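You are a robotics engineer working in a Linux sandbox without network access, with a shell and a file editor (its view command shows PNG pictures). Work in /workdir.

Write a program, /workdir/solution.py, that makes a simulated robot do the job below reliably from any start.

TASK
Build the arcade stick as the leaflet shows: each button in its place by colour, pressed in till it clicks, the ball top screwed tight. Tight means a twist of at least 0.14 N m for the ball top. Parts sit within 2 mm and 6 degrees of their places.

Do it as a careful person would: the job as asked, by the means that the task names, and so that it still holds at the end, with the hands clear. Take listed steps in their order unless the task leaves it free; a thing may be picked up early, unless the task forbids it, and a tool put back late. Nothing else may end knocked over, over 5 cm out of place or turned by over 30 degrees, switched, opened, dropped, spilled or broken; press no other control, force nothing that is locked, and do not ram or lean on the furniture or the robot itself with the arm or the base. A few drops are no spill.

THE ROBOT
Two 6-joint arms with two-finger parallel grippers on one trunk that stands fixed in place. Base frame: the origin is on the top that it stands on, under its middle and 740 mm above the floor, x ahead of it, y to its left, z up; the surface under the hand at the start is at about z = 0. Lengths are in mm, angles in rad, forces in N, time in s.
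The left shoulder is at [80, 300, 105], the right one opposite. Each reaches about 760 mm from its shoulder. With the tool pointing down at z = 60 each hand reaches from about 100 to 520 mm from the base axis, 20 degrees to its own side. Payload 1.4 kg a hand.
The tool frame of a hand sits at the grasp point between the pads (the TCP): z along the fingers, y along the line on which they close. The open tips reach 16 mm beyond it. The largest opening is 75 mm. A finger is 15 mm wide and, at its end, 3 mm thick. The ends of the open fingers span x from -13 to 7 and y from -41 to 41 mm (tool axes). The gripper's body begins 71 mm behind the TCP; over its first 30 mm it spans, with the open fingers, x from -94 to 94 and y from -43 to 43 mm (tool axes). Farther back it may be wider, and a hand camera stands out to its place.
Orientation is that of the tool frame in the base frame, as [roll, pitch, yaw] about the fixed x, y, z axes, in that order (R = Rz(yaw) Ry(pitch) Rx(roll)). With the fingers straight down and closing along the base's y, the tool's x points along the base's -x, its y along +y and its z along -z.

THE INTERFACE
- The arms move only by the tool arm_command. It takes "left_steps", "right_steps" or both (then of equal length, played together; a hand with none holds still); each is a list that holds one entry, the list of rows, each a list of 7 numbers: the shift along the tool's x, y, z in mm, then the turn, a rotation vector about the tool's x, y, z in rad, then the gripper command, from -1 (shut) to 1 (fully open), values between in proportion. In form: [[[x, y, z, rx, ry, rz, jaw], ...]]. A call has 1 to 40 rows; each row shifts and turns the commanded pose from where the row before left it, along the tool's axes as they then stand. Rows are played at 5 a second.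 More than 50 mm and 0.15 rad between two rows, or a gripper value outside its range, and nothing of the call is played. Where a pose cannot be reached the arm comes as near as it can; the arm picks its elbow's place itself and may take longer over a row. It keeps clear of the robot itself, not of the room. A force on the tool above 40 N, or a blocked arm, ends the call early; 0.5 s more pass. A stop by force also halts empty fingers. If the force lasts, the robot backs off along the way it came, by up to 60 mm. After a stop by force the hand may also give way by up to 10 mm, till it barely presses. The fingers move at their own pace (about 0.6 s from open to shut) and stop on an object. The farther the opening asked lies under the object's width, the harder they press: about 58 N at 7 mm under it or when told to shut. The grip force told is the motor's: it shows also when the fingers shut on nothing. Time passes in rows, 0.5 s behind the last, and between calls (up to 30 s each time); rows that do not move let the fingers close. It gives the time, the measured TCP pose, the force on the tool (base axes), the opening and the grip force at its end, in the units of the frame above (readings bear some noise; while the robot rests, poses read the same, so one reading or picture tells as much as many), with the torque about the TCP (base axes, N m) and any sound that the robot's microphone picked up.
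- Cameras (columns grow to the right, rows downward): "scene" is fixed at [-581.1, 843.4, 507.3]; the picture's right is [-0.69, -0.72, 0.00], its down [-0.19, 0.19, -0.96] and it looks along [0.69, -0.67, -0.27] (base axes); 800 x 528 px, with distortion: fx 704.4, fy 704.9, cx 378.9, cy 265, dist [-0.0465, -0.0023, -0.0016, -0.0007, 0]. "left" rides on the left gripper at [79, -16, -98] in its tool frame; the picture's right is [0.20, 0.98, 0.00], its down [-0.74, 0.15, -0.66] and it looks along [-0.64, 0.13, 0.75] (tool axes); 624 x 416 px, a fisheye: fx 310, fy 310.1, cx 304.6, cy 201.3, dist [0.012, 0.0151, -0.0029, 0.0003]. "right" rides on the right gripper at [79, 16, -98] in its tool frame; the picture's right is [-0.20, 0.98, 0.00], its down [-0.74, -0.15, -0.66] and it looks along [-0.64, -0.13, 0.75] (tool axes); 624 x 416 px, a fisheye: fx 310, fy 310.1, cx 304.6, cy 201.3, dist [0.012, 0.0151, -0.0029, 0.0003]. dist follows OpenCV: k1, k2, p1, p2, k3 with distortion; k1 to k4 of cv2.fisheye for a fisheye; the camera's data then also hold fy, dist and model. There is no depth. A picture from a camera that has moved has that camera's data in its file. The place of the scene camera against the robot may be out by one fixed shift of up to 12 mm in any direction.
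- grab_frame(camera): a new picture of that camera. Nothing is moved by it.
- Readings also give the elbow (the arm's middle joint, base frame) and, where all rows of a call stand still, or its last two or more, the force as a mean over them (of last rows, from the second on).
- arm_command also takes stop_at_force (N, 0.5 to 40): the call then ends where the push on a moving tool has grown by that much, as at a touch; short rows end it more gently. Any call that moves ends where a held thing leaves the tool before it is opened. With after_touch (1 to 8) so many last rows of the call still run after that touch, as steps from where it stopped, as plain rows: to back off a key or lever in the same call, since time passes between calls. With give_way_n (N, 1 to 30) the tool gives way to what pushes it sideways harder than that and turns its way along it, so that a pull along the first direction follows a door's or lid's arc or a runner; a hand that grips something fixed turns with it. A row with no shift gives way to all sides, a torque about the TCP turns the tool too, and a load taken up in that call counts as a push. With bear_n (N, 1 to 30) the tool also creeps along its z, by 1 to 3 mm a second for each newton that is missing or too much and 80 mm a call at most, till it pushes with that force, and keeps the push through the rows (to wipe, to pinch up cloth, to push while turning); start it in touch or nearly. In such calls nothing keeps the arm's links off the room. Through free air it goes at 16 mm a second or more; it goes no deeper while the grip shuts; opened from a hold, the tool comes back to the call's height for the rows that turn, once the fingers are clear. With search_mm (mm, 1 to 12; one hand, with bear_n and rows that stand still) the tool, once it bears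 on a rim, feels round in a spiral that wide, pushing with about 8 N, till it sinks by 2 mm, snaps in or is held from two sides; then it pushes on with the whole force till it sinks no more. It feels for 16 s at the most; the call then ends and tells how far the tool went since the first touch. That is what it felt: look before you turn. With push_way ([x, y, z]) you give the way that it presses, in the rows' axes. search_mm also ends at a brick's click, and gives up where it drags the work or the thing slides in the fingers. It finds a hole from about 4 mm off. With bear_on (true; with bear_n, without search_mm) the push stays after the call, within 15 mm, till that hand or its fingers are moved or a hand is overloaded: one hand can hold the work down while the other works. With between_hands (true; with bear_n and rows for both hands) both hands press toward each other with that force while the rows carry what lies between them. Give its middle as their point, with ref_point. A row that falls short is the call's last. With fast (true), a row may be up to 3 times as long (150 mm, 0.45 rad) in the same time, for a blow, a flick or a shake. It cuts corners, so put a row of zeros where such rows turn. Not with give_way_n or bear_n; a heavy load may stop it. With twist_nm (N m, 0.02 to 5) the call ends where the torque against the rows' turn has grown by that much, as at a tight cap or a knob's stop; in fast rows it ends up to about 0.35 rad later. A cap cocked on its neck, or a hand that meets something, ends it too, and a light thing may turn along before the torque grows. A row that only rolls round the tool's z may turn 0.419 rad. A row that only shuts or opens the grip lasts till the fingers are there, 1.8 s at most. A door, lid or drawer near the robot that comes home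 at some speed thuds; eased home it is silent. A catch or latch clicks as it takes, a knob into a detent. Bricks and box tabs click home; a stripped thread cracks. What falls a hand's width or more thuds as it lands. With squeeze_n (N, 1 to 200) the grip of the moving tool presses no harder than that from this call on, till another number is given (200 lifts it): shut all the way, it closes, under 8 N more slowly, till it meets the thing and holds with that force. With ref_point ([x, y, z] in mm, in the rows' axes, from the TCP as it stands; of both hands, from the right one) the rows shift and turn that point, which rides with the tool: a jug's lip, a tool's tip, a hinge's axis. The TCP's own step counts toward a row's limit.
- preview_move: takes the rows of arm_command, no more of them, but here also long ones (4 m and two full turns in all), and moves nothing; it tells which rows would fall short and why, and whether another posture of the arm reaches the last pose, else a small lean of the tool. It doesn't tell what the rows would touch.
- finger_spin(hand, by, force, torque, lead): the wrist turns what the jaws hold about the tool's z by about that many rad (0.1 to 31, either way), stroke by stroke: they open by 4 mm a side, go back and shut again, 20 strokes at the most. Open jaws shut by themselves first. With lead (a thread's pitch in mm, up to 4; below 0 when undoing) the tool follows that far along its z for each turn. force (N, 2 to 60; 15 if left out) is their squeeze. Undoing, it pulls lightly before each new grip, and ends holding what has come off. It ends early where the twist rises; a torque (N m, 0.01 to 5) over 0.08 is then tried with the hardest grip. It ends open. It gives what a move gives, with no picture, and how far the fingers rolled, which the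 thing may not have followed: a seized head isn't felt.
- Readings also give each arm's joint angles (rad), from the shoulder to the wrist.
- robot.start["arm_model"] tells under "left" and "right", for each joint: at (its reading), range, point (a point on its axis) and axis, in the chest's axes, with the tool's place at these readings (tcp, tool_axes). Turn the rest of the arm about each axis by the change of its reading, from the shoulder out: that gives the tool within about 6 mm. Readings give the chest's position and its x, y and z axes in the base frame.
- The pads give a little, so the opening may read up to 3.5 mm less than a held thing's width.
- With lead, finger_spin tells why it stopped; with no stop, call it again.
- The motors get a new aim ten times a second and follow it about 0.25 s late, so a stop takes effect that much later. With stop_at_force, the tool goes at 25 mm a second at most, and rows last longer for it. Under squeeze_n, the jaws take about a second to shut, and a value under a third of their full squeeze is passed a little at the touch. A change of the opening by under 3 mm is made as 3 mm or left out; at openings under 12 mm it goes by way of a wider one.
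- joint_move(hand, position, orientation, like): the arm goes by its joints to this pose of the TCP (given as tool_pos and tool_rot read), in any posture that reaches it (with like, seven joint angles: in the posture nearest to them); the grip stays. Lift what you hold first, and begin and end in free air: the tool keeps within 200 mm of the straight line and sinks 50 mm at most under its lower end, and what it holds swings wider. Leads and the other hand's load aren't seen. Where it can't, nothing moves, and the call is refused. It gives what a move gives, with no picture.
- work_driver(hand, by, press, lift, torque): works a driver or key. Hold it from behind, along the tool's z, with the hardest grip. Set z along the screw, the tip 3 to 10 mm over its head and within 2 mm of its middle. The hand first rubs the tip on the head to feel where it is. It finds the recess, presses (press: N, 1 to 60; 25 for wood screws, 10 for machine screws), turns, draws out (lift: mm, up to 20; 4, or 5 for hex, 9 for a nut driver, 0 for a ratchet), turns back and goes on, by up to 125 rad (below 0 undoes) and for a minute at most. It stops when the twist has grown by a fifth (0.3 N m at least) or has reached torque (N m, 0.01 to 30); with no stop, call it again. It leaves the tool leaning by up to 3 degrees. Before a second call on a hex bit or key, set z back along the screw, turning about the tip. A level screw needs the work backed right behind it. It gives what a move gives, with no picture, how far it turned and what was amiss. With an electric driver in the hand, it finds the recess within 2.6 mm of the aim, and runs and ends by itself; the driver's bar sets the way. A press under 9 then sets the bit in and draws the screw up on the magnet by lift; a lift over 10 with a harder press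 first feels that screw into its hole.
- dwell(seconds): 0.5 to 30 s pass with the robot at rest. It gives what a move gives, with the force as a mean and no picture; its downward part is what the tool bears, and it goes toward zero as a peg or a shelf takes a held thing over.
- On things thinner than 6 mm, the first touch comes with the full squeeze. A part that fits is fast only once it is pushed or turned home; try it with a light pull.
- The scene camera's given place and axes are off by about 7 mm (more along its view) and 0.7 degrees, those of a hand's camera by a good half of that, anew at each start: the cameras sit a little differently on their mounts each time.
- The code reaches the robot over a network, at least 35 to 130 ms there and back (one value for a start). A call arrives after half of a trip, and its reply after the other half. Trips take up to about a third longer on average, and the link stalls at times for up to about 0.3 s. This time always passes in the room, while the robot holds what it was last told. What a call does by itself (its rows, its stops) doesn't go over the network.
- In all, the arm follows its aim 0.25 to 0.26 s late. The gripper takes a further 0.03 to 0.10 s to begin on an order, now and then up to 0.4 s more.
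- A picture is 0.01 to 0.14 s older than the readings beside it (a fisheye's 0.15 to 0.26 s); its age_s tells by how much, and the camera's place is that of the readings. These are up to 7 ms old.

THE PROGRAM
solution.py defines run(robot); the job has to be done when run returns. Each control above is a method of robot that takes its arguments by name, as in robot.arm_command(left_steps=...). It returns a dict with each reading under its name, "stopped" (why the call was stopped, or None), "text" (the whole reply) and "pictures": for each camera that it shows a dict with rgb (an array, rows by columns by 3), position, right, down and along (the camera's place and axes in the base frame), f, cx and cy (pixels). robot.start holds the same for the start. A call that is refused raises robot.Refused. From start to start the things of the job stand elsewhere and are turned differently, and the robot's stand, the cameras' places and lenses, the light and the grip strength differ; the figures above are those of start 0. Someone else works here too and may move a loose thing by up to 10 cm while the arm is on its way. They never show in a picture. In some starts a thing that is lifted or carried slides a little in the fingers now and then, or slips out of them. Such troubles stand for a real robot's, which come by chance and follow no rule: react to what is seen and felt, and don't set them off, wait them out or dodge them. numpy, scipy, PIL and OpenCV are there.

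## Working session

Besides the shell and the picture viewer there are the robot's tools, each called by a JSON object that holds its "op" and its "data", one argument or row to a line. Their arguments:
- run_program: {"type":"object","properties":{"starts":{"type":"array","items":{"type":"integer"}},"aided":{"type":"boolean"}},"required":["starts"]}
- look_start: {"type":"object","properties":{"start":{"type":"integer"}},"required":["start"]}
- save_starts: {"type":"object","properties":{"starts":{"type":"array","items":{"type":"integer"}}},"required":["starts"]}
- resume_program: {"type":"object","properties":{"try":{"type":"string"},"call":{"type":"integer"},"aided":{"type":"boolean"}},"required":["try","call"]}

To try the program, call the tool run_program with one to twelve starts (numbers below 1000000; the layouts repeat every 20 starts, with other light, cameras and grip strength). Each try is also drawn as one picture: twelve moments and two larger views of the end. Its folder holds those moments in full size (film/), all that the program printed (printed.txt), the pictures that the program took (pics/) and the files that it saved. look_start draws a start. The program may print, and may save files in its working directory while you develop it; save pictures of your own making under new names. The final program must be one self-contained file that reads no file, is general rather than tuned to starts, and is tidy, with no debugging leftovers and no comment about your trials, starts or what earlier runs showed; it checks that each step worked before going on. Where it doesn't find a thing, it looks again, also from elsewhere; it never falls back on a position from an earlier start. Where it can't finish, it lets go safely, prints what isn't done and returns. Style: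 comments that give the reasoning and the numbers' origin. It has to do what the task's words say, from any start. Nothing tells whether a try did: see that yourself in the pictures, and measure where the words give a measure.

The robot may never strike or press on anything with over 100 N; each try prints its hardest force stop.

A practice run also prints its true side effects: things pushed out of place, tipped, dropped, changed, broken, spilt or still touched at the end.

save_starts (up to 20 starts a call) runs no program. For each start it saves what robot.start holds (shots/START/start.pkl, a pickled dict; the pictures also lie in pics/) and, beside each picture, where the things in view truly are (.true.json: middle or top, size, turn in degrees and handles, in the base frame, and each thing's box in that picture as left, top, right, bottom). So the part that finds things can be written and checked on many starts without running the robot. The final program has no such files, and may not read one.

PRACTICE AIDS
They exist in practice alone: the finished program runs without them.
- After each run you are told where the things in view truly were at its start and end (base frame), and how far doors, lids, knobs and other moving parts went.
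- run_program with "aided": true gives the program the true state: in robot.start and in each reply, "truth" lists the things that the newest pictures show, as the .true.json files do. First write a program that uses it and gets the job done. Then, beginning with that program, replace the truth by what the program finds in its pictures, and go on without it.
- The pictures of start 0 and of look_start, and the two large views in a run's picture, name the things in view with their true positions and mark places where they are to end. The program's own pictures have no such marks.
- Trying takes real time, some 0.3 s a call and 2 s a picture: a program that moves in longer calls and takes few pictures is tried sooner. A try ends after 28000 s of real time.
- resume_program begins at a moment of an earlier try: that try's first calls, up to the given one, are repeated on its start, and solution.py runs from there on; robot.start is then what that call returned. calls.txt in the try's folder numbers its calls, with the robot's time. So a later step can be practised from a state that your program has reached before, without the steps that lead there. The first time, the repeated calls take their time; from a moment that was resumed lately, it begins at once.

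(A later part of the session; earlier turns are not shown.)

```bash
cd /workdir; wc -l src/*.py; cat src/10*.py src/20*.py src/30*.py
```

```text
    64 src/10_geometry.py
   131 src/20_view.py
   229 src/30_arm.py
   189 src/40_case.py
   265 src/50_shapes.py
   254 src/60_bench.py
   391 src/70_hand.py
   335 src/80_job.py
  1858 total
from collections import namedtuple
from contextlib import suppress

import cv2
import numpy as np
from scipy.spatial.transform import Rotation

# --------------------------------------------------------------------------------------------------
# Geometry. Poses are 4 x 4 matrices, lengths are mm and angles rad.
# --------------------------------------------------------------------------------------------------
X, Y, UP = np.eye(3)
DOWNWARD = np.diag([-1.0, 1.0, -1.0])  # the tool's axes with the fingers straight down
inv, norm = np.linalg.inv, np.linalg.norm


def unit(v):
    return v / np.maximum(norm(v, axis=-1, keepdims=True), 1e-9)


def rot(vector):
    return cv2.Rodrigues(np.asarray(vector, float))[0]


def frame(rotation=np.eye(3), place=(0, 0, 0)):
    pose = np.eye(4)
    pose[:3, :3], pose[:3, 3] = rotation, place
    return pose


def apply(pose, points):
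    return np.asarray(points, float) @ pose[:3, :3].T + pose[:3, 3]


def shifted(pose, shift):
    return frame(pose[:3, :3], pose[:3, 3] + shift)


def twist(step):
    """The pose that a shift and a rotation vector stand for."""
    return frame(rot(step[3:6]), step[:3])


def step_between(a, b):
    """The shift and rotation vector, in a's axes, that lead from pose a to pose b."""
    step = inv(a) @ b
    return np.r_[step[:3, 3], Rotation.from_matrix(step[:3, :3]).as_rotvec()]


def angle_between(a, b):
    return np.arctan2(norm(np.cross(a, b)), np.dot(a, b))


def tilt_to(axis):
    """The least rotation that takes UP to the axis."""
    return rot(unit(np.cross(UP, axis) + 1e-8 * X) * angle_between(UP, axis))


def level(heading):
    heading = np.asarray(heading, float)
    return np.stack([np.cos(heading), np.sin(heading), 0 * heading], -1)


def circle(count):
    return level(np.arange(count) * 2 * np.pi / count)
# --------------------------------------------------------------------------------------------------
# Pictures, and the fit of known edges to them
# --------------------------------------------------------------------------------------------------
GAMMA = 2.2


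class View:
    """A hand camera's fisheye picture. `pose` is the camera's pose in the base frame."""

    def __init__(self, picture, opening):
        self.light = cv2.GaussianBlur((np.asarray(picture["rgb"], np.float32) / 255) ** GAMMA, (0, 0), 0.7)
        self.rgb = 255 * self.light ** (1 / GAMMA)
        self.focal = np.array([picture["f"], picture.get("fy", picture["f"])], float)
        self.centre = np.array([picture["cx"], picture["cy"]], float)
        self.bending = np.r_[np.asarray(picture["dist"], float)[3::-1], 1.0]
        self.size = np.array(self.rgb.shape[1::-1])
        self.opening = opening
        hue, saturation, value = cv2.split(cv2.cvtColor(self.rgb, cv2.COLOR_RGB2HSV))
        # Saturation is damped in the dark, where it is mostly grain. Brightness is told against that of
        # the picture's coloured parts, the table and the mat, so that the exposure drops out.
        saturation *= value / np.maximum(value, 80)
        self.tones = hue, saturation, value / np.median(np.r_[self.rgb[..., 1][saturation > 0.25], 100])
        self.pose = self.tool = np.eye(4)

    def place(self, tool, mount):
        self.tool, self.pose = tool, tool @ mount
        return self

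    def lens(self, points):
        """Pixels of points given in the camera's axes."""
        off = np.maximum(np.hypot(points[..., 0], points[..., 1]), 1e-9)
        angle = np.arctan2(off, points[..., 2])
        bent = angle * np.polyval(self.bending, np.minimum(angle, 1.5) ** 2)
        return points[..., :2] * (bent / off)[..., None] * self.focal + self.centre

    def project(self, points):
        return self.lens(apply(inv(self.pose), points))

    def rays(self, pixels):
        flat = (np.asarray(pixels, float) - self.centre) / self.focal
        angle = bent = norm(flat, axis=-1, keepdims=True)
        for _ in range(5):
            angle = bent / np.polyval(self.bending, angle ** 2)
        return np.concatenate([unit(flat) * np.sin(angle), np.cos(angle)], -1) @ self.pose[:3, :3].T

    def on_level(self, pixels, height):
        """Where the pixels' rays meet a level plane; very far away for rays that do not fall."""
        rays = self.rays(pixels)
        return self.pose[:3, 3] + rays * (height - self.pose[2, 3]) / np.minimum(rays[..., 2:], -1e-3)

    def looks_down_on(self, place):
        """Whether the sight is so steep that an error in a thing's height shifts it by under twice as much."""
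        return unit(self.pose[:3, 3] - place)[2] > 0.55

    def inside(self, pixels, border=3):
        return np.all((pixels >= border) & (pixels < self.size - 1 - border), -1)


def sample(image, pixels):
    pixels = np.asarray(pixels, np.float32)
    return cv2.remap(image, pixels[..., 0], pixels[..., 1], cv2.INTER_CUBIC, borderMode=cv2.BORDER_REPLICATE)


def brighter(before, after):
    return after.max(-1) - before.max(-1)


def whiter(before, after):
    return after.min(-1) - before.min(-1)


def differing(before, after):
    return norm(after - before, axis=-1)


def find_edges(view, pixels, normals, reach, contrast):
    """How far along each normal the best edge lies (px), and its contrast; nearer edges are preferred."""
    offsets, rows = np.arange(-reach - 2.5, reach + 2.51, 0.5), np.arange(len(pixels))
    light = np.maximum(sample(view.light, pixels[:, None] + offsets[None, :, None] * normals[:, None]), 0)
    colours, steps, offsets = 255 * light ** (1 / GAMMA), light[:, 4:] - light[:, :-4], offsets[2:-2]
    strength = contrast(colours[:, :-4], colours[:, 4:])
    rough = 3 + np.argmax((strength * (1 - 0.5 * (offsets / reach) ** 2))[:, 3:-3], 1)
    # The lens blurs light, not grey levels, in which bright things look half a pixel too large.
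    rise = np.sum(steps * steps[rows, rough][:, None], -1)
    best = rough - 2 + np.argmax(rise[rows[:, None], rough[:, None] + np.arange(-2, 3)], 1)
    low, peak, high = (rise[rows, best + k] for k in (-1, 0, 1))
    vertex = np.clip(0.5 * (low - high) / np.minimum(low - 2 * peak + high, -1e-12), -1, 1)
    return offsets[best] + 0.5 * vertex, strength[rows, rough]


class Fit:
    """Fits the pose of a rigid thing, in the camera's axes, to the edges of one picture.

    edges(pose) gives, in the thing's own axes, the points of its visible edges, their tangents and
    the side that they face, and the contrast function that is high across them. `spread` tells how far
    (mm and rad, along the guess's axes) the pose may lie from the guess; `reaches` are the search
    lengths (px) of the rounds.
    """
    LEAST_CONTRAST = 10  # grey levels over two pixels, about three times the cameras' grain
    EDGE_ERROR = 0.8     # px; more than one edge's scatter, since neighbouring edges err together

    def __init__(self, view, edges, guess, spread, reaches, start=None):
        self.pose = guess if start is None else start
        self.found, self.share = 0, 0.0
        prior = np.diag(np.asarray(spread, float) ** -2)
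        self.knowledge = np.zeros((6, 6))
        for reach in reaches:
            points, tangents, facing, contrast = edges(self.pose)
            if len(points) < 8:
                self.found, self.share = 0, 0.0
                return
            pixels = view.lens(apply(self.pose, points))
            normals = unit(view.lens(apply(self.pose, points + 0.05 * tangents)) - pixels)[:, ::-1] * [-1, 1]
            outward = view.lens(apply(self.pose, points + 0.05 * facing)) - pixels
            normals *= np.sign(np.sum(normals * outward, 1))[:, None]
            offsets, strength = find_edges(view, pixels, normals, reach, contrast)
            seen = pixels + offsets[:, None] * normals
            usable = (strength > self.LEAST_CONTRAST) & view.inside(pixels)

            def misses(pose):
                return np.sum((view.lens(apply(pose, points)) - seen) * normals, 1)

            for _ in range(3):
                miss = misses(self.pose)
                slope = np.stack([misses(self.pose @ twist(d)) - miss for d in 1e-4 * np.eye(6)], 1) / 1e-4
                weight = usable / (1 + (miss / (0.3 * reach)) ** 2) ** 2 / self.EDGE_ERROR ** 2
                self.knowledge = slope.T @ (slope * weight[:, None])
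                pull = slope.T @ (weight * miss) + prior @ step_between(guess, self.pose)
                self.pose = self.pose @ twist(-np.linalg.solve(self.knowledge + prior, pull))
            self.found = int(np.sum(usable & (np.abs(misses(self.pose)) < 1)))
            self.share = self.found / max(np.sum(view.inside(pixels)), 1)
# --------------------------------------------------------------------------------------------------
# The arm
# --------------------------------------------------------------------------------------------------
# Link sizes, reduced from robot.start["arm_model"]: a turning base, three pitch joints in one plane,
# a sideways wrist joint, and the roll, whose axis passes 44 mm in front of the TCP.
SHOULDER_OUT, UPPER_ARM, FOREARM, FOREARM_CRANK, WRIST_DROP = 20.0, 264.0, 252.2, 0.2402, 74.0
WRIST_TO_TCP = np.array([44.0, 0.0, 166.3])
FULL_OPENING = 75.0

# Corners of one finger in tool axes (y from its pad), triangulated from the hand cameras: the outer
# side from root to tip, the two ends of the tip, and the root of the sloping front edge.
FINGER = np.array([[5.5, 27.1, -58.6], [5.4, 7.6, -11.7], [5.1, 2.7, 16.3], [5.1, -0.5, 14.5],
                   [-10.1, -0.3, 11.6], [-67.0, 3.4, -52.6]])


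class Trouble(Exception):
    """A step did not work; the text says what was seen or felt."""


class Misfit(Trouble):
    """A part did not go into its place."""


class Arm:
    """One arm. Its motors' angles are read; its links lie off them by offsets and sag that are fitted here."""

    def __init__(self, robot, name):
        self.robot, self.name, self.reply = robot, name, robot.start
        self.side = 1 if name == "left" else -1
        model = robot.start["arm_model"][name]
        self.base = np.array(model["point"][0]) * [1, 1, 0] + [0, 0, robot.start["chest position"][2]]
        limits = np.array(model["range"], float)[[0, 1, 3, 4, 5, 6]]
        limits[0] = np.sort(-self.side * limits[0])
        limits[2, 0] = FOREARM_CRANK + 0.35  # the elbow keeps off its stretched posture
        limits[4] -= np.pi / 2
        self.limits = limits
        self.errors = np.zeros(18)  # joint offsets, sag per N m, and the shift and tilt of the arm's foot
        self.mount = np.eye(4)      # the camera in tool axes
        self.aim = self.read()      # where the motors are taken to be
        self.lead = np.zeros(6)     # how far their command runs ahead of that, to make up for friction
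        self.jaw = FULL_OPENING
        self.snaps = 0              # how many have been heard during this arm's moves

    # ---- kinematics

    def chain(self, q):
        """The tool's pose, and each joint's axis and a point on it."""
        out, across = level(q[0]), level(q[0] + np.pi / 2)
        points = [self.base, self.base + SHOULDER_OUT * out]
        for length, lean in ((UPPER_ARM, q[1]), (FOREARM, q[1] + q[2] - FOREARM_CRANK), (WRIST_DROP, sum(q[1:4]))):
            points.append(points[-1] + length * (np.sin(lean) * out + np.cos(lean) * UP))
        wrist = rot(q[0] * UP) @ rot((sum(q[1:4]) - np.pi) * Y) @ rot(q[4] * X)
        tool = wrist @ rot(q[5] * UP) @ DOWNWARD
        axes = [UP, across, across, across, wrist[:, 0], wrist[:, 2]]
        return frame(tool, points[-1] + tool @ WRIST_TO_TCP), np.array(axes), np.array(points + points[-1:])

    def solve(self, tools):
        """The joint angles for tool poses, elbow up; the elbow is stretched for those too far away."""
        axes = tools[..., :3, :3]
        x, y, z = np.moveaxis(tools[..., :3, 3] - axes @ WRIST_TO_TCP - self.base, -1, 0)
        turn = np.arctan2(y, x)
        m = np.stack([level(turn), level(turn + np.pi / 2), 0 * level(turn) + UP], -2) @ axes @ DOWNWARD
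        pitch = np.arctan2(m[..., 0, 2], m[..., 2, 2])
        out, up = np.hypot(x, y) - SHOULDER_OUT + WRIST_DROP * np.sin(pitch), z + WRIST_DROP * np.cos(pitch)
        cosine = (out ** 2 + up ** 2 - UPPER_ARM ** 2 - FOREARM ** 2) / (2 * UPPER_ARM * FOREARM)
        bend = np.arccos(np.clip(cosine, -1, 1))
        shoulder = np.arctan2(out, up) - np.arctan2(FOREARM * np.sin(bend), UPPER_ARM + FOREARM * np.cos(bend))
        elbow = bend + FOREARM_CRANK
        return np.stack([turn, shoulder, elbow, np.pi + pitch - shoulder - elbow,
                         -np.arcsin(np.clip(m[..., 1, 2], -1, 1)), np.arctan2(m[..., 1, 0], m[..., 1, 1])], -1)

    def weight_torques(self, q):
        """N m that the arm's own weight puts on the joints. Rough masses do: the sag is fitted."""
        tool, axes, points = self.chain(q)
        centres = np.array([(points[1] + points[2]) / 2, (points[2] + points[3]) / 2, points[4],
                            apply(tool, [-44, 0, -130]), apply(tool, [-35, 0, -80])])
        weights = np.array([14.5, 9.5, 4.5, 4.0, 7.0]) * (np.arange(5) >= np.arange(6)[:, None] - 1)
        levers = weights @ centres - weights.sum(1)[:, None] * points
        return (axes[:, 1] * levers[:, 0] - axes[:, 0] * levers[:, 1]) / 1000

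    def stand(self, errors):
        """The move that takes the whole arm from where it should stand to where it does."""
        return frame(place=self.base) @ twist(errors[12:]) @ frame(place=-self.base)

    def true_tool(self, motors, errors=None):
        errors = self.errors if errors is None else errors
        links = motors + errors[:6] + errors[6:12] * self.weight_torques(motors)
        return self.stand(errors) @ self.chain(links)[0]

    def motors_for(self, tool):
        links = self.solve(inv(self.stand(self.errors)) @ tool)
        motors = links - self.errors[:6]
        return motors - self.errors[6:12] * self.weight_torques(motors)

    def slack(self, motors):
        """How far the nearest joint is from its limit."""
        return np.minimum(motors - self.limits[:, 0], self.limits[:, 1] - motors).min(-1)

    def room(self, tools):
        """The slack at many tool poses at once, the sag left out."""
        return self.slack(self.solve(inv(self.stand(self.errors)) @ tools) - self.errors[:6])

    # ---- readings

    def reading(self, key):
        return np.array(self.reply[f"{self.name}_{key}"], float)

    def read_tool(self):
        return frame(Rotation.from_euler("xyz", self.reading("tool_rot")).as_matrix(), self.reading("tool_pos"))

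    def read(self):
        return self.solve(self.read_tool())

    @property
    def tool(self):
        return self.true_tool(self.aim)

    @property
    def opening(self):
        return float(self.reading("gripper_width"))

    @property
    def push(self):
        """The upward force on the tool, give or take 2 N of the joints' friction."""
        return self.reading("wrist_force")[2]

    def look(self):
        picture = self.robot.grab_frame(camera=self.name)["pictures"][self.name]
        return View(picture, self.opening).place(self.true_tool(self.read()), self.mount)

    def find_mount(self, picture):
        """The camera sits some mm off its given place; the outline of the open fingers tells where."""
        view = View(picture, self.opening)
        axes = Rotation.from_matrix(np.transpose([picture[k] for k in ("right", "down", "along")])).as_matrix()
        guess = inv(frame(axes, picture["position"])) @ self.read_tool()
        points, tangents, facing = [], [], []
        for sign in (1, -1):
            corners = (FINGER + view.opening / 2 * Y) * [1, sign, 1]
            sides = [sign * Y, sign * Y, UP, -sign * Y, -sign * Y]
            for a, b, count, side in zip(corners, corners[1:], (12, 10, 2, 4, 14), sides):
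                for share in np.linspace(0.12, 0.88, count) if count > 2 else (0.4, 0.6):
                    points.append(a + share * (b - a))
                    tangents.append(unit(b - a))
                    facing.append(side)
        edges = np.array(points), np.array(tangents), np.array(facing), brighter
        fit = Fit(view, lambda pose: edges, guess, [8] * 3 + [0.01] * 3, (16, 14, 10, 6, 4, 2, 2))
        self.mount = inv(fit.pose)
        return fit.share > 0.7

    # ---- motion

    def send(self, path, **options):
        """Play one row for each set of motor angles; returns why that ended early, or None."""
        commands = [self.aim + self.lead, *np.clip(np.array(path) + self.lead, *self.limits.T)]
        poses = [self.chain(q)[0] for q in commands]
        jaw = 2 * self.jaw / FULL_OPENING - 1
        rows = [[*map(float, step_between(a, b)), jaw] for a, b in zip(poses, poses[1:])]
        self.reply = self.robot.arm_command(**{f"{self.name}_steps": [rows]}, **options)
        self.snaps += "snap" in self.reply["text"] or "click" in self.reply["text"]
        reason = self.reply["stopped"] or ("out of reach" if "out of reach" in self.reply["text"] else None)
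        self.aim, self.lead = (self.read(), np.zeros(6)) if reason else (commands[-1] - self.lead, self.lead)
        return reason

    def play(self, path, **options):
        """Follow a path of any length. An arm that is stopped on it backs off along the way it came."""
        trail = np.array([self.aim, *path])
        for first in range(0, len(path), 40):
            reason = self.send(path[first:first + 40], **options)
            if reason:
                if "left the tool" in reason:  # the jaws would go on to shut on whatever is near
                    self.jaw = 50
                    self.send([self.aim])
                reached = np.argmin(norm(trail[:first + 41] - self.aim, axis=1))
                self.send(self.spaced(trail[max(reached - 2, 0):max(reached, 1)][::-1]))
                raise Trouble(f"the {self.name} arm stopped: {reason}")

    def spaced(self, postures, pace=36.0):
        """Rows through the postures, straight in joint space, with at most `pace` mm of travel in each."""
        path, last = [], self.aim
        for q in postures:
            if self.slack(q) < -0.05:
                raise Trouble(f"a pose is out of the {self.name} arm's reach")
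            poses = [self.chain(last + share * (q - last))[0] for share in np.linspace(0, 1, 5)]
            steps = np.array([step_between(a, b) for a, b in zip(poses, poses[1:])])
            # A turn counts as its arc at 330 mm, the ratio of a row's limits (50 mm, 0.15 rad).
            length = 4 * max(norm(steps[:, :3], axis=1).max(), 330 * norm(steps[:, 3:], axis=1).max())
            count = int(length / pace) + 1
            path += [last + (q - last) * (k + 1) / count for k in range(count)]
            last = q
        return path

    def slide(self, tool, pace=10.0, sway=0.0):
        """Go straight to a tool pose at `pace` mm a row, swaying on the way by up to `sway` mm.

        The sway runs mostly along the pads, the way in which the hand's camera judges places worst.
        """
        start = self.tool
        step = step_between(start, tool)
        count = int(max(norm(step[:3]), 330 * norm(step[3:])) / pace) + 1
        shortfall = self.aim - self.motors_for(start)
        oval = sway * np.c_[np.cross(start[:3, 1], UP), 0.35 * start[:3, 1], UP]
        path = [self.motors_for(shifted(start @ twist(share * step), np.sin(np.pi * share) * oval @ level(0.75 * k)))
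                + shortfall for k, share in enumerate(np.linspace(0, 1, count + 1)[1:])]
        if min(map(self.slack, path)) < -0.03:
            raise Trouble(f"a line leaves the {self.name} arm's reach")
        self.play(path + path[-1:])  # a row more, since pictures are a fifth of a second old

    def settle(self, tool, route=()):
        """Come down on a pose with every joint turning the way it turns in a further descent.

        Friction and play leave each joint up to 0.01 rad behind its command. Ending every approach
        alike makes that lag repeat, so what one picture shows can be corrected by the next approach.
        """
        goal = self.motors_for(tool)
        back = goal - self.motors_for(shifted(tool, -8 * UP))
        back[[0, 4, 5]] = 0.014, -0.024, 0.024
        back[1:4] = np.sign(back[1:4]) * np.maximum(np.abs(back[1:4]), [0.012, 0.016, 0.022])
        away = np.clip(goal + back, *self.limits.T)
        self.play(self.spaced([*route, away]) + [goal + (away - goal) * share for share in (1, 0.6, 0.3, 0.12, 0, 0)])
        self.take_reading()

    def take_reading(self):
        self.aim, self.lead = self.read(), self.aim + self.lead - self.read()
        if np.abs(self.lead).max() > 0.035:  # more than friction explains: the robot has set the command anew
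            self.lead = np.zeros(6)

    def set_jaw(self, opening, squeeze=200):
        self.jaw = float(np.clip(opening, 0, FULL_OPENING))
        self.play([self.aim], squeeze_n=squeeze)
```

```bash
cd /workdir; cat src/40*.py src/50*.py
```

```text
# --------------------------------------------------------------------------------------------------
# The case. Its printed panel is the target by which the arms are calibrated and steered.
# --------------------------------------------------------------------------------------------------
# Case axes: origin in the middle of the panel's face, x away from the player, y to the player's left.
# All sizes were measured on rectified pictures of the kit.
PANEL_HEIGHT = 56.0
PANEL_HALF = np.array([95.0, 145.0])
HOLES = np.array([[66, 22, 0], [66, -16, 0],                                     # small ones
                  [4, 4, 0], [17, -33, 0], [17, -70, 0], [10, -107, 0],          # far row from the left
                  [-37, 4, 0], [-24, -33, 0], [-24, -70, 0], [-31, -107, 0]], float)  # near row
HOLE_RADII = np.array([12.0] * 2 + [15.0] * 8)
RING_WIDTH = 3.2  # the white ring printed round each hole
SHAFT = np.array([-4.0, 88.0, 0.0])
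SHAFT_RING = (25.0, 27.3)
WHITE_STRIPE = np.array([[-75.3, 140, 0], [-75.3, 61.5, 0], [-84.7, 26.7, 0], [-84.7, -125, 0]], float)
STRIPE_WIDTH = 3.2
PLAN_CELL = 2.5  # mm a pixel in plan views, which cover all that the arms reach
PLAN = np.stack(np.meshgrid(np.arange(0, 720, PLAN_CELL), np.arange(-680, 680, PLAN_CELL), 0, indexing="ij"), -1)[:, :, 0]


def panel_print():
    """Points, tangents and bright sides of the white print's edges, and the hole that each one rims."""
    points, facing, rim_of = [], [], []
    rings = [(hole, r, r + RING_WIDTH, 28) for hole, r in zip(HOLES, HOLE_RADII)] + [(SHAFT, *SHAFT_RING, 48)]
    for k, (centre, inner, outer, count) in enumerate(rings):
        points += [centre + inner * circle(count), centre + outer * circle(count)]
        facing += [circle(count), -circle(count)]
        rim_of += [k] * count + [-1] * count
    for a, b in zip(WHITE_STRIPE, WHITE_STRIPE[1:]):
        middle = np.linspace(a, b, int(norm(b - a) / 5))[1:-1]
        for side in np.cross(unit(b - a), UP) * [[1], [-1]]:
            points.append(middle - side * STRIPE_WIDTH / 2)
            facing.append(np.tile(side, (len(middle), 1)))
            rim_of += [-1] * len(middle)
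    return np.vstack(points), np.vstack(facing), np.array(rim_of)


def panel_outline():
    """Points along the panel's four sides, short of the rounded corners, and their outward directions."""
    points, facing = [], []
    for out in np.round(circle(4)):
        along = np.cross(UP, out)
        half = np.abs(along[:2]) @ PANEL_HALF - 12
        for offset in np.arange(-half, half, 6.0):
            points.append(out * np.r_[PANEL_HALF, 0] + offset * along)
            facing.append(out)
    return np.array(points), np.array(facing)


def ring_patterns():
    """The rings as thin bright ridges in a plan view, at every five degrees of the case's turn."""
    span = np.arange(-140, 140.1, PLAN_CELL)
    patch = np.stack(np.meshgrid(span, span, indexing="ij"), -1)
    for turn in np.radians(np.arange(-180, 180, 5)):
        pattern = np.zeros(patch.shape[:2], np.float32)
        for centre, radius in zip([*HOLES, SHAFT], [*(HOLE_RADII + RING_WIDTH / 2), np.mean(SHAFT_RING)]):
            off = (norm(patch - (rot(turn * UP) @ centre)[:2], axis=-1) - radius) / 3.5
            pattern += (1 - off ** 2) * np.exp(-off ** 2 / 2)
        yield turn, pattern


PRINT, OUTLINE, RING_PATTERNS = panel_print(), panel_outline(), list(ring_patterns())


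def finger_mask(view, grow=3, sides=(1, -1)):
    """The pixels that the hand's own fingers and body cover."""
    mask = np.zeros(view.rgb.shape[:2], np.uint8)
    for sign in sides:
        corners = apply(view.tool, (np.vstack([FINGER, [5.5, 3.4, -58.6]]) + view.opening / 2 * Y) * [1, sign, 1])
        for face in ([0, 1, 2, 3, 6], [3, 4, 5, 6]):
            ring = np.vstack([np.linspace(corners[a], corners[b], 6) for a, b in zip(face, np.roll(face, -1))])
            cv2.fillPoly(mask, [np.round(view.project(ring)).astype(np.int32)], 1)
        roots = view.project(corners[[0, 5, 6]])
        feet = np.vstack([roots + [-25, 110], roots + [25, 110]])
        cv2.fillConvexPoly(mask, cv2.convexHull(np.vstack([roots, feet]).astype(np.int32)), 1)
    mask[int(view.project(apply(view.tool, [-67, 0, -53]))[1]):] = 1
    return cv2.dilate(mask, np.ones((2 * grow + 1,) * 2, np.uint8))


def silhouette(view, points):
    """The pixels that a convex body with these points on it covers."""
    hull = cv2.convexHull(np.round(view.project(np.reshape(points, (-1, 3)))).astype(np.int32))
    return cv2.fillConvexPoly(np.zeros(view.rgb.shape[:2], np.uint8), hull, 1)


def covered(mask, pixels):
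    cells = np.clip(np.round(pixels).astype(int), 0, np.array(mask.shape[::-1]) - 1)
    return mask[cells[..., 1], cells[..., 0]] > 0


class Case:
    def __init__(self):
        self.pose = None
        self.filled = set()  # holes that have a button in them

    def silhouette(self, view, margin=0.0, depth=0.0):
        """The pixels that the panel covers, grown by a margin and with this much of the walls under it."""
        top = OUTLINE[0] + margin * OUTLINE[1]
        return silhouette(view, apply(self.pose, [top, top - depth * UP]))

    def fit(self, view, pose, spread, reaches, hidden=None):
        """Fit the panel, taken to lie at `pose`; the result's `tool` is where the tool then truly is."""
        mask = finger_mask(view) if hidden is None else hidden
        # The arm errs mostly by a turn about its fingertips, so the fit turns about them too.
        pivot = apply(inv(pose), view.tool[:3, 3])

        def edges(placed):
            eye = inv(placed)[:3, 3] + pivot
            points, facing, rim_of = PRINT
            keep = ~np.isin(rim_of, list(self.filled))
            for k in self.filled:  # a seated button stands 7 mm proud and hides what lies behind it
                for height in (3, 7):
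                    passing = points + (eye - points) * height / eye[2]
                    keep &= norm((passing - HOLES[k])[:, :2], axis=1) > HOLE_RADII[k] + 4.5 - height * 0.8
            # Only a side that faces away from the camera shows the panel's own edge against the table.
            far = np.sum((OUTLINE[0] - eye) * OUTLINE[1], 1) > 20
            printed = np.arange(keep.sum() + far.sum()) < keep.sum()
            points = np.vstack([points[keep], OUTLINE[0][far]]) - pivot
            facing = np.vstack([facing[keep], OUTLINE[1][far]])
            pixels = view.lens(apply(placed, points))
            wide = norm(view.lens(apply(placed, points + facing)) - pixels, axis=1) > 0.55
            use = view.inside(pixels) & ~covered(mask, pixels) & (wide | ~printed)
            return (points[use], np.cross(facing[use], UP), facing[use],
                    lambda a, b: np.where(printed[use, None], whiter(a, b), brighter(a, b)))

        fit = Fit(view, edges, inv(view.pose) @ pose @ frame(place=pivot), spread, reaches)
        fit.case = view.pose @ fit.pose @ frame(place=-pivot)
        fit.tool = pose @ inv(fit.case) @ view.tool
        return fit

    def follow(self, view, pose, tilt, hidden=None):
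        """Fit the panel where it is expected, give or take some mm and this tilt; returns a good fit, or None."""
        fit = self.fit(view, pose, [6, 6, 6, tilt, tilt, 0.03], (12, 10, 8, 6, 4, 3, 2, 2), hidden)
        return fit if fit.found > 80 and fit.share > 0.55 else None

    def search(self, view):
        """Look for the pattern of rings anywhere and at any turn; returns a good fit, or None."""
        grid = PLAN[:, 80:-80] + PANEL_HEIGHT * UP
        pivot = frame(place=view.tool[:3, 3])
        for lean in (0, 0.05, -0.05, 0.1, -0.1):  # an uncalibrated camera's nod stretches the plan view
            nod = pivot @ frame(rot(lean * view.pose[:3, 0])) @ inv(pivot)
            pixels = view.project(apply(nod, grid))
            plan = sample(np.log(view.rgb.min(2) + 15), pixels)
            plan = ((plan - cv2.GaussianBlur(plan, (0, 0), 3)) * view.inside(pixels)).astype(np.float32)
            guesses = []
            for turn, pattern in RING_PATTERNS:
                _, score, _, (j, i) = cv2.minMaxLoc(cv2.matchTemplate(plan, pattern, cv2.TM_CCORR))
                guesses.append((score, turn, *grid[i + len(pattern) // 2, j + len(pattern) // 2, :2]))
            fits = [self.fit(view, nod @ frame(rot(turn * UP), [x, y, PANEL_HEIGHT]), [15] * 3 + [0.08] * 3,
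                             (10, 10, 8, 6, 4, 3, 2, 2)) for _, turn, x, y in sorted(guesses)[-3:]]
            best = max(fits, key=lambda fit: fit.found)
            if best.found > 150 and best.share > 0.7:
                return best
        return None


def calibrate(arms, case, sightings):
    """Fit the arms' errors and the case's place to the tool poses seen against the panel.

    Each sighting holds an arm, its motor angles, the tool's pose in case axes and that pose's covariance.
    """
    # What the errors may be: the task tells of 2 to 6 degrees, which lie mostly in the light wrist joints.
    spread = np.r_[0.012, 0.015, 0.025, 0.05, 0.05, 0.05, 1e-6, 0.001, 0.003, 0.005, 0.015, 0.005,
                   8, 5, 3, 0.008, 0.015, 1e-6]
    prior = np.r_[np.tile(1 / spread, len(arms)), 0, 0, 0]
    heading = np.arctan2(case.pose[1, 0], case.pose[0, 0])
    values = np.r_[np.concatenate([arm.errors for arm in arms]), case.pose[:2, 3], heading]

    def case_pose(v):
        return frame(rot(v[-1] * UP), [v[-3], v[-2], PANEL_HEIGHT])

    for _ in range(4):
        normal, pull = np.diag(prior ** 2), prior ** 2 * values
        for arm, motors, seen, covariance in sightings:
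            own = np.r_[18 * arms.index(arm) + np.arange(18), -3, -2, -1]

            def miss(v):
                return step_between(case_pose(v) @ seen, arm.true_tool(motors, v[:18]))

            now = miss(values[own])
            slope = np.stack([miss(values[own] + d) - now for d in 1e-5 * np.eye(21)], 1) / 1e-5
            # Play in the joints and the readings' noise add about 0.7 mm and 0.15 degrees to each sighting.
            weight = inv(covariance + np.diag(np.r_[[0.7] * 3, [0.0026] * 3] ** 2))
            normal[np.ix_(own, own)] += slope.T @ weight @ slope
            pull[own] += slope.T @ weight @ now
        values = values - np.linalg.solve(normal, pull)
    for k, arm in enumerate(arms):
        arm.errors = values[18 * k:18 * k + 18]
    case.pose = case_pose(values)
# --------------------------------------------------------------------------------------------------
# The parts. All are turned shapes: a pose's z is the part's axis, its origin the part's middle.
# --------------------------------------------------------------------------------------------------
class Shape:
    """A solid turned from a profile of (radius, height) pairs, listed from the foot up.

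    Each of `mouths` is the rim of a bore or groove: its radius, its height and the way (1 is up) it faces.
    The fingers take it `grip` mm above its middle, and their tips reach `overlap` mm beyond that.
    `window` is the radius of a bore so short that one can see through it.
    """

    def __init__(self, profile, mouths, grip, overlap, window=None):
        profile = np.array(profile, float)
        self.mouths, self.grip, self.overlap, self.window = mouths, grip, overlap, window
        self.height, self.radius = profile[-1, 1], profile[:, 0].max()
        self.radii, self.levels = profile[:, 0], profile[:, 1] - self.height / 2
        self.foot = -self.height / 2 * UP
        slopes = unit(np.diff(profile, axis=0))
        self.normals = np.vstack([[0, -1], slopes[:, ::-1] * [1, -1], [0, 1]])  # of the faces: outward, up

    def holds(self, points, margin=0.0):
        """Which points, in the part's axes, lie inside it (grown by the margin)."""
        radii, levels = norm(points[..., :2], axis=-1), points[..., 2]
        solid = (np.abs(levels) < self.height / 2 + margin) & (radii < np.interp(levels, self.levels, self.radii) + margin)
        return solid & (radii > self.window - margin) if self.window else solid

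    def rings(self, count):
        return self.radii[:, None, None] * circle(count) + self.levels[:, None, None] * UP

    def contour(self, eye, outer=False):
        """Points, tangents and outward sides of the edges seen from an eye in the part's axes."""
        out = circle(int(3.5 * self.radius) + 12)
        rings = self.rings(len(out))
        normals = self.normals[:, :1, None] * out + self.normals[:, 1:, None] * UP
        rim = (np.sum(normals[:-1] * (eye - rings), -1) > 0) != (np.sum(normals[1:] * (eye - rings), -1) > 0)
        points, facing = [rings[rim]], [(normals[:-1] + normals[1:])[rim]]
        tangents = [np.broadcast_to(np.cross(UP, out), rings.shape)[rim]]
        for k, (outward, upward) in enumerate(self.normals[1:-1]):  # where the sight grazes a face
            grazing = (self.radii[k] - upward * (eye[2] - self.levels[k]) / max(outward, 1e-6)) / norm(eye[:2])
            for turn in np.arccos(grazing) * np.array([1, -1]) if abs(grazing) < 1 else ():
                side = level(np.arctan2(eye[1], eye[0]) + turn)
                a, b = self.radii[k:k + 2, None] * side + self.levels[k:k + 2, None] * UP
                line = np.linspace(a, b, 2 * int(norm(b - a) / 1.6 + 0.5) + 1)[1::2]
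                points.append(line)
                tangents.append(np.tile(unit(b - a), (len(line), 1)))
                facing.append(np.tile(outward * side + upward * UP, (len(line), 1)))
        for radius, height, way in self.mouths:
            if self.window or (eye[2] - height + self.height / 2) * way > 0.15 * norm(eye):
                points.append(radius * out + (height - self.height / 2) * UP)
                tangents.append(np.cross(UP, out))
                facing.append(-out)
        points, tangents, facing = np.vstack(points), np.vstack(tangents), np.vstack(facing)
        sight = points[:, None] + np.arange(-35 if outer else 1, 36, 1.5)[:, None] * unit(eye - points)[:, None]
        seen = ~self.holds(sight, -0.15).any(1)
        return points[seen], tangents[seen], facing[seen]

    def foot_depth(self, axis):
        """How far the lowest point lies below the middle, with the axis pointing this way."""
        return np.max(self.radii * norm(axis[:2]) - self.levels * axis[2])


def button_shape(size):
    """A snap-in button for a hole of this radius: lead-in, body, flange and cap, as seen in close-ups."""
    return Shape([(size - 1.85, 0), (size - 0.3, 3.8), (size - 0.3, 24.3), (size + 1.4, 24.31), (size + 1.4, 26.6),
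                  (size + 0.3, 27.8), (size - 2.9, 27.81), (size - 2.9, 30.3), (size - 4.1, 31.5), (3, 32.3)],
                 [(size - 2.25, 27.85, 1)], grip=9.5, overlap=8)


def tube_shape(outer, inner, length, **hold):
    return Shape([(outer, 0), (outer, length)], [(inner, length, 1), (inner, 0, -1)], **hold)


BIG_BUTTON, SMALL_BUTTON = button_shape(15.0), button_shape(12.0)
SLEEVE = tube_shape(6.25, 5.8, 25.3, grip=5, overlap=8)
WASHER = tube_shape(18.9, 7.0, 1.6, grip=0, overlap=8, window=7.0)
BALL = Shape([17.45 * np.r_[np.sin(a), 1 - np.cos(a)] for a in np.linspace(0, np.pi, 19)], [], grip=0, overlap=13)

# Directions about 12 degrees apart all over the sphere (a Fibonacci spiral), straight up first.
RISES = np.linspace(1, -1, 300)
DIRECTIONS = level(2.39996 * np.arange(300)) * np.sqrt(1 - RISES ** 2)[:, None] + RISES[:, None] * UP
# A part at rest stands, lies or is upside down, give or take a lean on the mat's edge.
STANDING, LYING, UPSIDE_DOWN = RISES > 0.87, np.abs(RISES) < 0.25, RISES < -0.87
RESTS = {BIG_BUTTON: STANDING | LYING | UPSIDE_DOWN, SMALL_BUTTON: STANDING | LYING | UPSIDE_DOWN,
         SLEEVE: (RISES == 1) | LYING & (RISES > 0), WASHER: STANDING, BALL: RISES == 1}


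# The bounds of a colour's hue (degrees), saturation and brightness.
Tone = namedtuple("Tone", "hue saturation brightness", defaults=[(0.3, 9)])
ANY_HUE, GREENS, BLUES = (0, 360), (100, 195), (190, 245)
GREY = (0, 0.15)  # a camera's colour cast stays under this saturation, and the palest green of the table over it


def tinted(view, tones):
    """The pixels that have one of these colours."""
    hue, saturation, brightness = view.tones
    return np.any([((hue - tone.hue[0]) % 360 <= tone.hue[1] - tone.hue[0])
                   & (tone.saturation[0] <= saturation) & (saturation <= tone.saturation[1])
                   & (tone.brightness[0] <= brightness) & (brightness <= tone.brightness[1])
                   for tone in tones], 0).astype(np.uint8)


class Kind:
    """A kind of part: its shape and its colours."""

    def __init__(self, name, shape, *tones):
        self.name, self.shape, self.tones = name, shape, tones
        self.coloured, self.black = tones[0].saturation != GREY, tones[0].brightness[0] == 0
        self.squeeze = 20 if shape in (SLEEVE, WASHER) else 200  # N: these two are thin
        # Its pose when it is offered to its seat. The washer is tipped, so that one side of its hole leads.
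        self.offered = frame(rot(-0.5 * Y * (shape is WASHER))) @ frame(place=-shape.foot)

    def contrast(self, inside, outside):
        """High across an edge that has this kind's colour inside and the grey panel or its print outside."""
        if self.coloured:
            way = np.cos(np.radians(np.mean(self.tones[0].hue) - np.array([0, 120, 240])))
        else:
            way = np.full(3, -1 if self.black else 1)
        return differing(inside, outside) * ((inside - outside) @ way > 0)

    def mask(self, view):
        return tinted(view, self.tones)

    def wide_mask(self, view):
        """Takes in the glossy faces that mirror a lamp and those in deep shade, which lose half their colour."""
        return tinted(view, [Tone(hue, (saturation[0] / 2, saturation[1]), (0.1, 9) if self.coloured else brightness)
                             for hue, saturation, brightness in self.tones])


TEAL = Kind("teal button", BIG_BUTTON, Tone((168, 194), (0.45, 1)))
YELLOW = Kind("yellow button", BIG_BUTTON, Tone((38, 68), (0.45, 1)))
RED = Kind("red button", BIG_BUTTON, Tone((-20, 12), (0.45, 1)))
PURPLE = Kind("purple button", BIG_BUTTON, Tone((246, 300), (0.3, 1)))
BALL_TOP = Kind("ball top", BALL, Tone((13, 37), (0.5, 1)))
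# The colourless parts mirror the blue of the mat where they stand on it.
WHITE = Kind("white button", SMALL_BUTTON, Tone(ANY_HUE, GREY, (0.7, 9)), Tone(BLUES, (0, 0.3), (0.7, 9)))
SHAFT_SLEEVE = Kind("shaft sleeve", SLEEVE, Tone(ANY_HUE, GREY, (0, 0.7)), Tone(BLUES, (0, 0.5), (0, 0.7)))
DUST_WASHER = Kind("dust washer", WASHER, Tone(ANY_HUE, GREY, (0, 1)), Tone(BLUES, (0, 0.3), (0, 1)))
KINDS = [TEAL, YELLOW, RED, PURPLE, BALL_TOP, DUST_WASHER, WHITE, SHAFT_SLEEVE]


class Sighting:
    """The pose of a part at rest on `floor` that best explains the edges round a rough place in one picture.

    With no floor given, the part is taken to be about as far off as that place.
    Each of `axes` is tried at every shift up to `play` cells across the view, and the best few are refined.
    `colour` and `hidden` mark the pixels that have the part's colour and those where something is in front of it.
    `match` tells how much of its outline and of its colour is there: about 1.6 for the real thing.
    """

    def __init__(self, view, shape, colour, hidden, place, floor, axes, play):
        self.view, self.shape, self.hidden = view, shape, hidden
        eye, middle = view.pose[:3, 3], view.project(place)
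        self.scale = view.focal[0] / norm(place - eye)  # px a mm

        def resting(pixel, height):
            return eye + norm(place - eye) * view.rays(pixel) if floor is None else view.on_level(pixel, floor + height)

        poses = [inv(view.pose) @ frame(tilt_to(axis), resting(middle, shape.foot_depth(axis))) for axis in axes]
        best = max(map(self.refine, self.search(poses, middle, play)), key=lambda fit: fit.score)
        pose = view.pose @ best.pose

        inside = silhouette(view, apply(pose, self.shape.rings(16)))
        around = cv2.dilate(inside, np.ones((11, 11))) > cv2.dilate(inside, np.ones((5, 5)))
        fill, spill = (cv2.mean(colour, np.uint8(zone > hidden))[0] for zone in (inside, around))
        outline = Fit(view, lambda placed: self.edges(placed, outer=True), best.pose, [0.3] * 3 + [0.01] * 3, (2,))
        self.match = outline.share + fill - spill

        # Its size tells the distance to a quarter pixel of its radius if the whole outline is seen. The floor
        # tells it to about 1.5 mm, unless the part rests on something else.
        axis = pose[:3, 2]
        height = min(map(self.shape.foot_depth, (axis, UP if abs(axis[2]) > 0.7 else X)))
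        change = resting(view.project(pose[:3, 3]), height) - pose[:3, 3]
        doubt = norm(place - eye) * 0.25 / (self.scale * self.shape.radius * max(outline.share, 0.1) ** 2)
        self.pose = shifted(pose, change * doubt ** 2 / (doubt ** 2 + 1.5 ** 2 + 0.05 * change @ change))

    def edges(self, pose, outer=False):
        points, tangents, facing = self.shape.contour(inv(pose)[:3, 3], outer)
        pixels = self.view.lens(apply(pose, points))
        use = self.view.inside(pixels) & ~covered(self.hidden, pixels)
        return points[use], tangents[use], facing[use], differing

    def search(self, poses, middle, play):
        """The best few of the poses, each shifted to where its outline lies on the most edges."""
        view, half = self.view, play + 32
        cell = max(self.scale * self.shape.radius / 16, 1.0)
        span = np.arange(-half, half + 1) * cell
        grid = middle + np.stack(np.meshgrid(span, span), -1)
        patch = sample(cv2.GaussianBlur(view.rgb, (0, 0), 0.4 * cell), grid)
        down, right = np.gradient(patch, axis=(0, 1))
        slopes = np.array([norm(right * c + down * s, axis=-1) for c, s, _ in circle(24)[:12]])
        slopes = np.maximum(slopes - np.roll(slopes, 6, 0), 0)
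        gain = slopes / (slopes + 8) - 0.3
        windows = np.lib.stride_tricks.sliding_window_view(gain, (2 * play + 1,) * 2, (1, 2))
        ranked = []
        for pose in poses:
            points, tangents, _, _ = self.edges(pose)
            pixels = view.lens(apply(pose, points))
            along = view.lens(apply(pose, points + 0.1 * tangents)) - pixels
            bins = np.round(np.arctan2(along[:, 1], along[:, 0]) * 12 / np.pi + 6).astype(int) % 12
            columns, rows = np.clip(np.round((pixels - middle) / cell).astype(int) + 32, 0, 64).T
            scores = windows[bins, rows, columns].sum(0)
            shift = (np.array(cv2.minMaxLoc(scores)[3]) - play) * cell
            ray = view.rays(middle + shift) @ view.pose[:3, :3]
            ranked.append((scores.max(), frame(rot(np.cross(unit(pose[:3, 3]), ray))) @ pose))
        best = []
        for _, pose in sorted(ranked, key=lambda entry: -entry[0]):
            if len(best) < 4 and all(angle_between(pose[:3, 2], other[:3, 2]) > 0.3 for other in best):
                best.append(pose)
        return best

    def refine(self, pose):
        fit = Fit(self.view, self.edges, pose, [4, 4, 4, 0.15, 0.15, 0.01], (5, 4, 3, 2, 2, 2))
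        tilt = angle_between((self.view.pose @ fit.pose)[:3, 2], UP)
        fit.score = fit.found * (1 - 0.4 / max(fit.share, 0.01)) - 10 * np.sin(2 * tilt) ** 2  # few parts lean
        return fit


def cap_seen(view, kind, pose):
    """Whether a button's cap shows its colour and its edges where they would be at this pose."""
    top, hidden = -kind.shape.foot, finger_mask(view)

    def edges(placed):
        points, tangents, facing = kind.shape.contour(inv(placed)[:3, 3])
        use = (points[:, 2] > top[2] - 7) & ~covered(hidden, view.lens(apply(placed, points)))
        return points[use], tangents[use], facing[use], differing

    # Through an empty hole one sees the case's dark inside at the flange's level.
    rings = top + 7 * circle(24) - [[2 * UP], [8 * UP]]
    coloured = covered(kind.wide_mask(view), view.project(apply(pose, rings)))
    fit = Fit(view, edges, inv(view.pose) @ pose, [0.5] * 3 + [0.01] * 3, (3, 2, 2))
    return coloured.mean(1).min() > 0.4 and fit.share > 0.45  # a third of the edges are found on anything


def ball_axis(view, middle, guess):
    """The ball top's axis if its bore, a spot darker than all round it, is in sight; else the guess."""
    span = np.linspace(-1.3, 1.3, 66)  # rad from the line of sight; the bore is 9 of these cells wide
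    grid = np.stack(np.meshgrid(span, span), -1)
    off = norm(grid, axis=-1, keepdims=True)
    ways = np.concatenate([unit(grid) * np.sin(off), np.cos(off)], -1) @ tilt_to(view.pose[:3, 3] - middle).T
    red = cv2.GaussianBlur(sample(view.rgb[..., 0], view.project(middle + BALL.radius * ways)), (0, 0), 2) + 1
    shade = red / cv2.erode(red, cv2.circle(np.zeros((17, 17), np.uint8), (8, 8), 8, 1)) + (off[..., 0] > 1)
    return -ways.reshape(-1, 3)[shade.argmin()] if shade.min() < 0.83 else guess


def outline_fit(view, kind, pose, spread, reaches, contrast=None, starts=()):
    """Fit a part's outer outline near a pose in tool axes, which may be off by `spread` mm along its own axes.

    The fit is also begun from each of `starts`, steps from that pose, in case the part has moved farther.
    """
    mount = inv(view.tool) @ view.pose
    # A finger hides something of what lies between the pads only from a camera that is on its outer side.
    hidden = finger_mask(view, 1, [np.sign(mount[1, 3])] if abs(mount[1, 3]) > view.opening / 2 + 5 else [])

    def edges(placed):
        points, tangents, facing = kind.shape.contour(inv(placed)[:3, 3], outer=True)
        use = ~covered(hidden, view.lens(apply(placed, points)))
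        use &= np.abs(apply(mount @ placed, points)[:, 1]) < view.opening / 2  # the rest sinks into the pads
        return points[use], tangents[use], facing[use], contrast or kind.contrast

    # The washer is held at two points of its rim, and swings about the line between them.
    guess, swing = inv(mount) @ pose, (0.03, 0.3, 0.003) if kind.shape is WASHER else (0.003,) * 3
    fits = [Fit(view, edges, guess, [*spread, *swing], reaches, guess @ twist(step)) for step in (np.zeros(6), *starts)]
    fit = max(fits, key=lambda fit: fit.share + 0.2 * (fit is fits[0]))
    fit.held = mount @ fit.pose
    return fit
```

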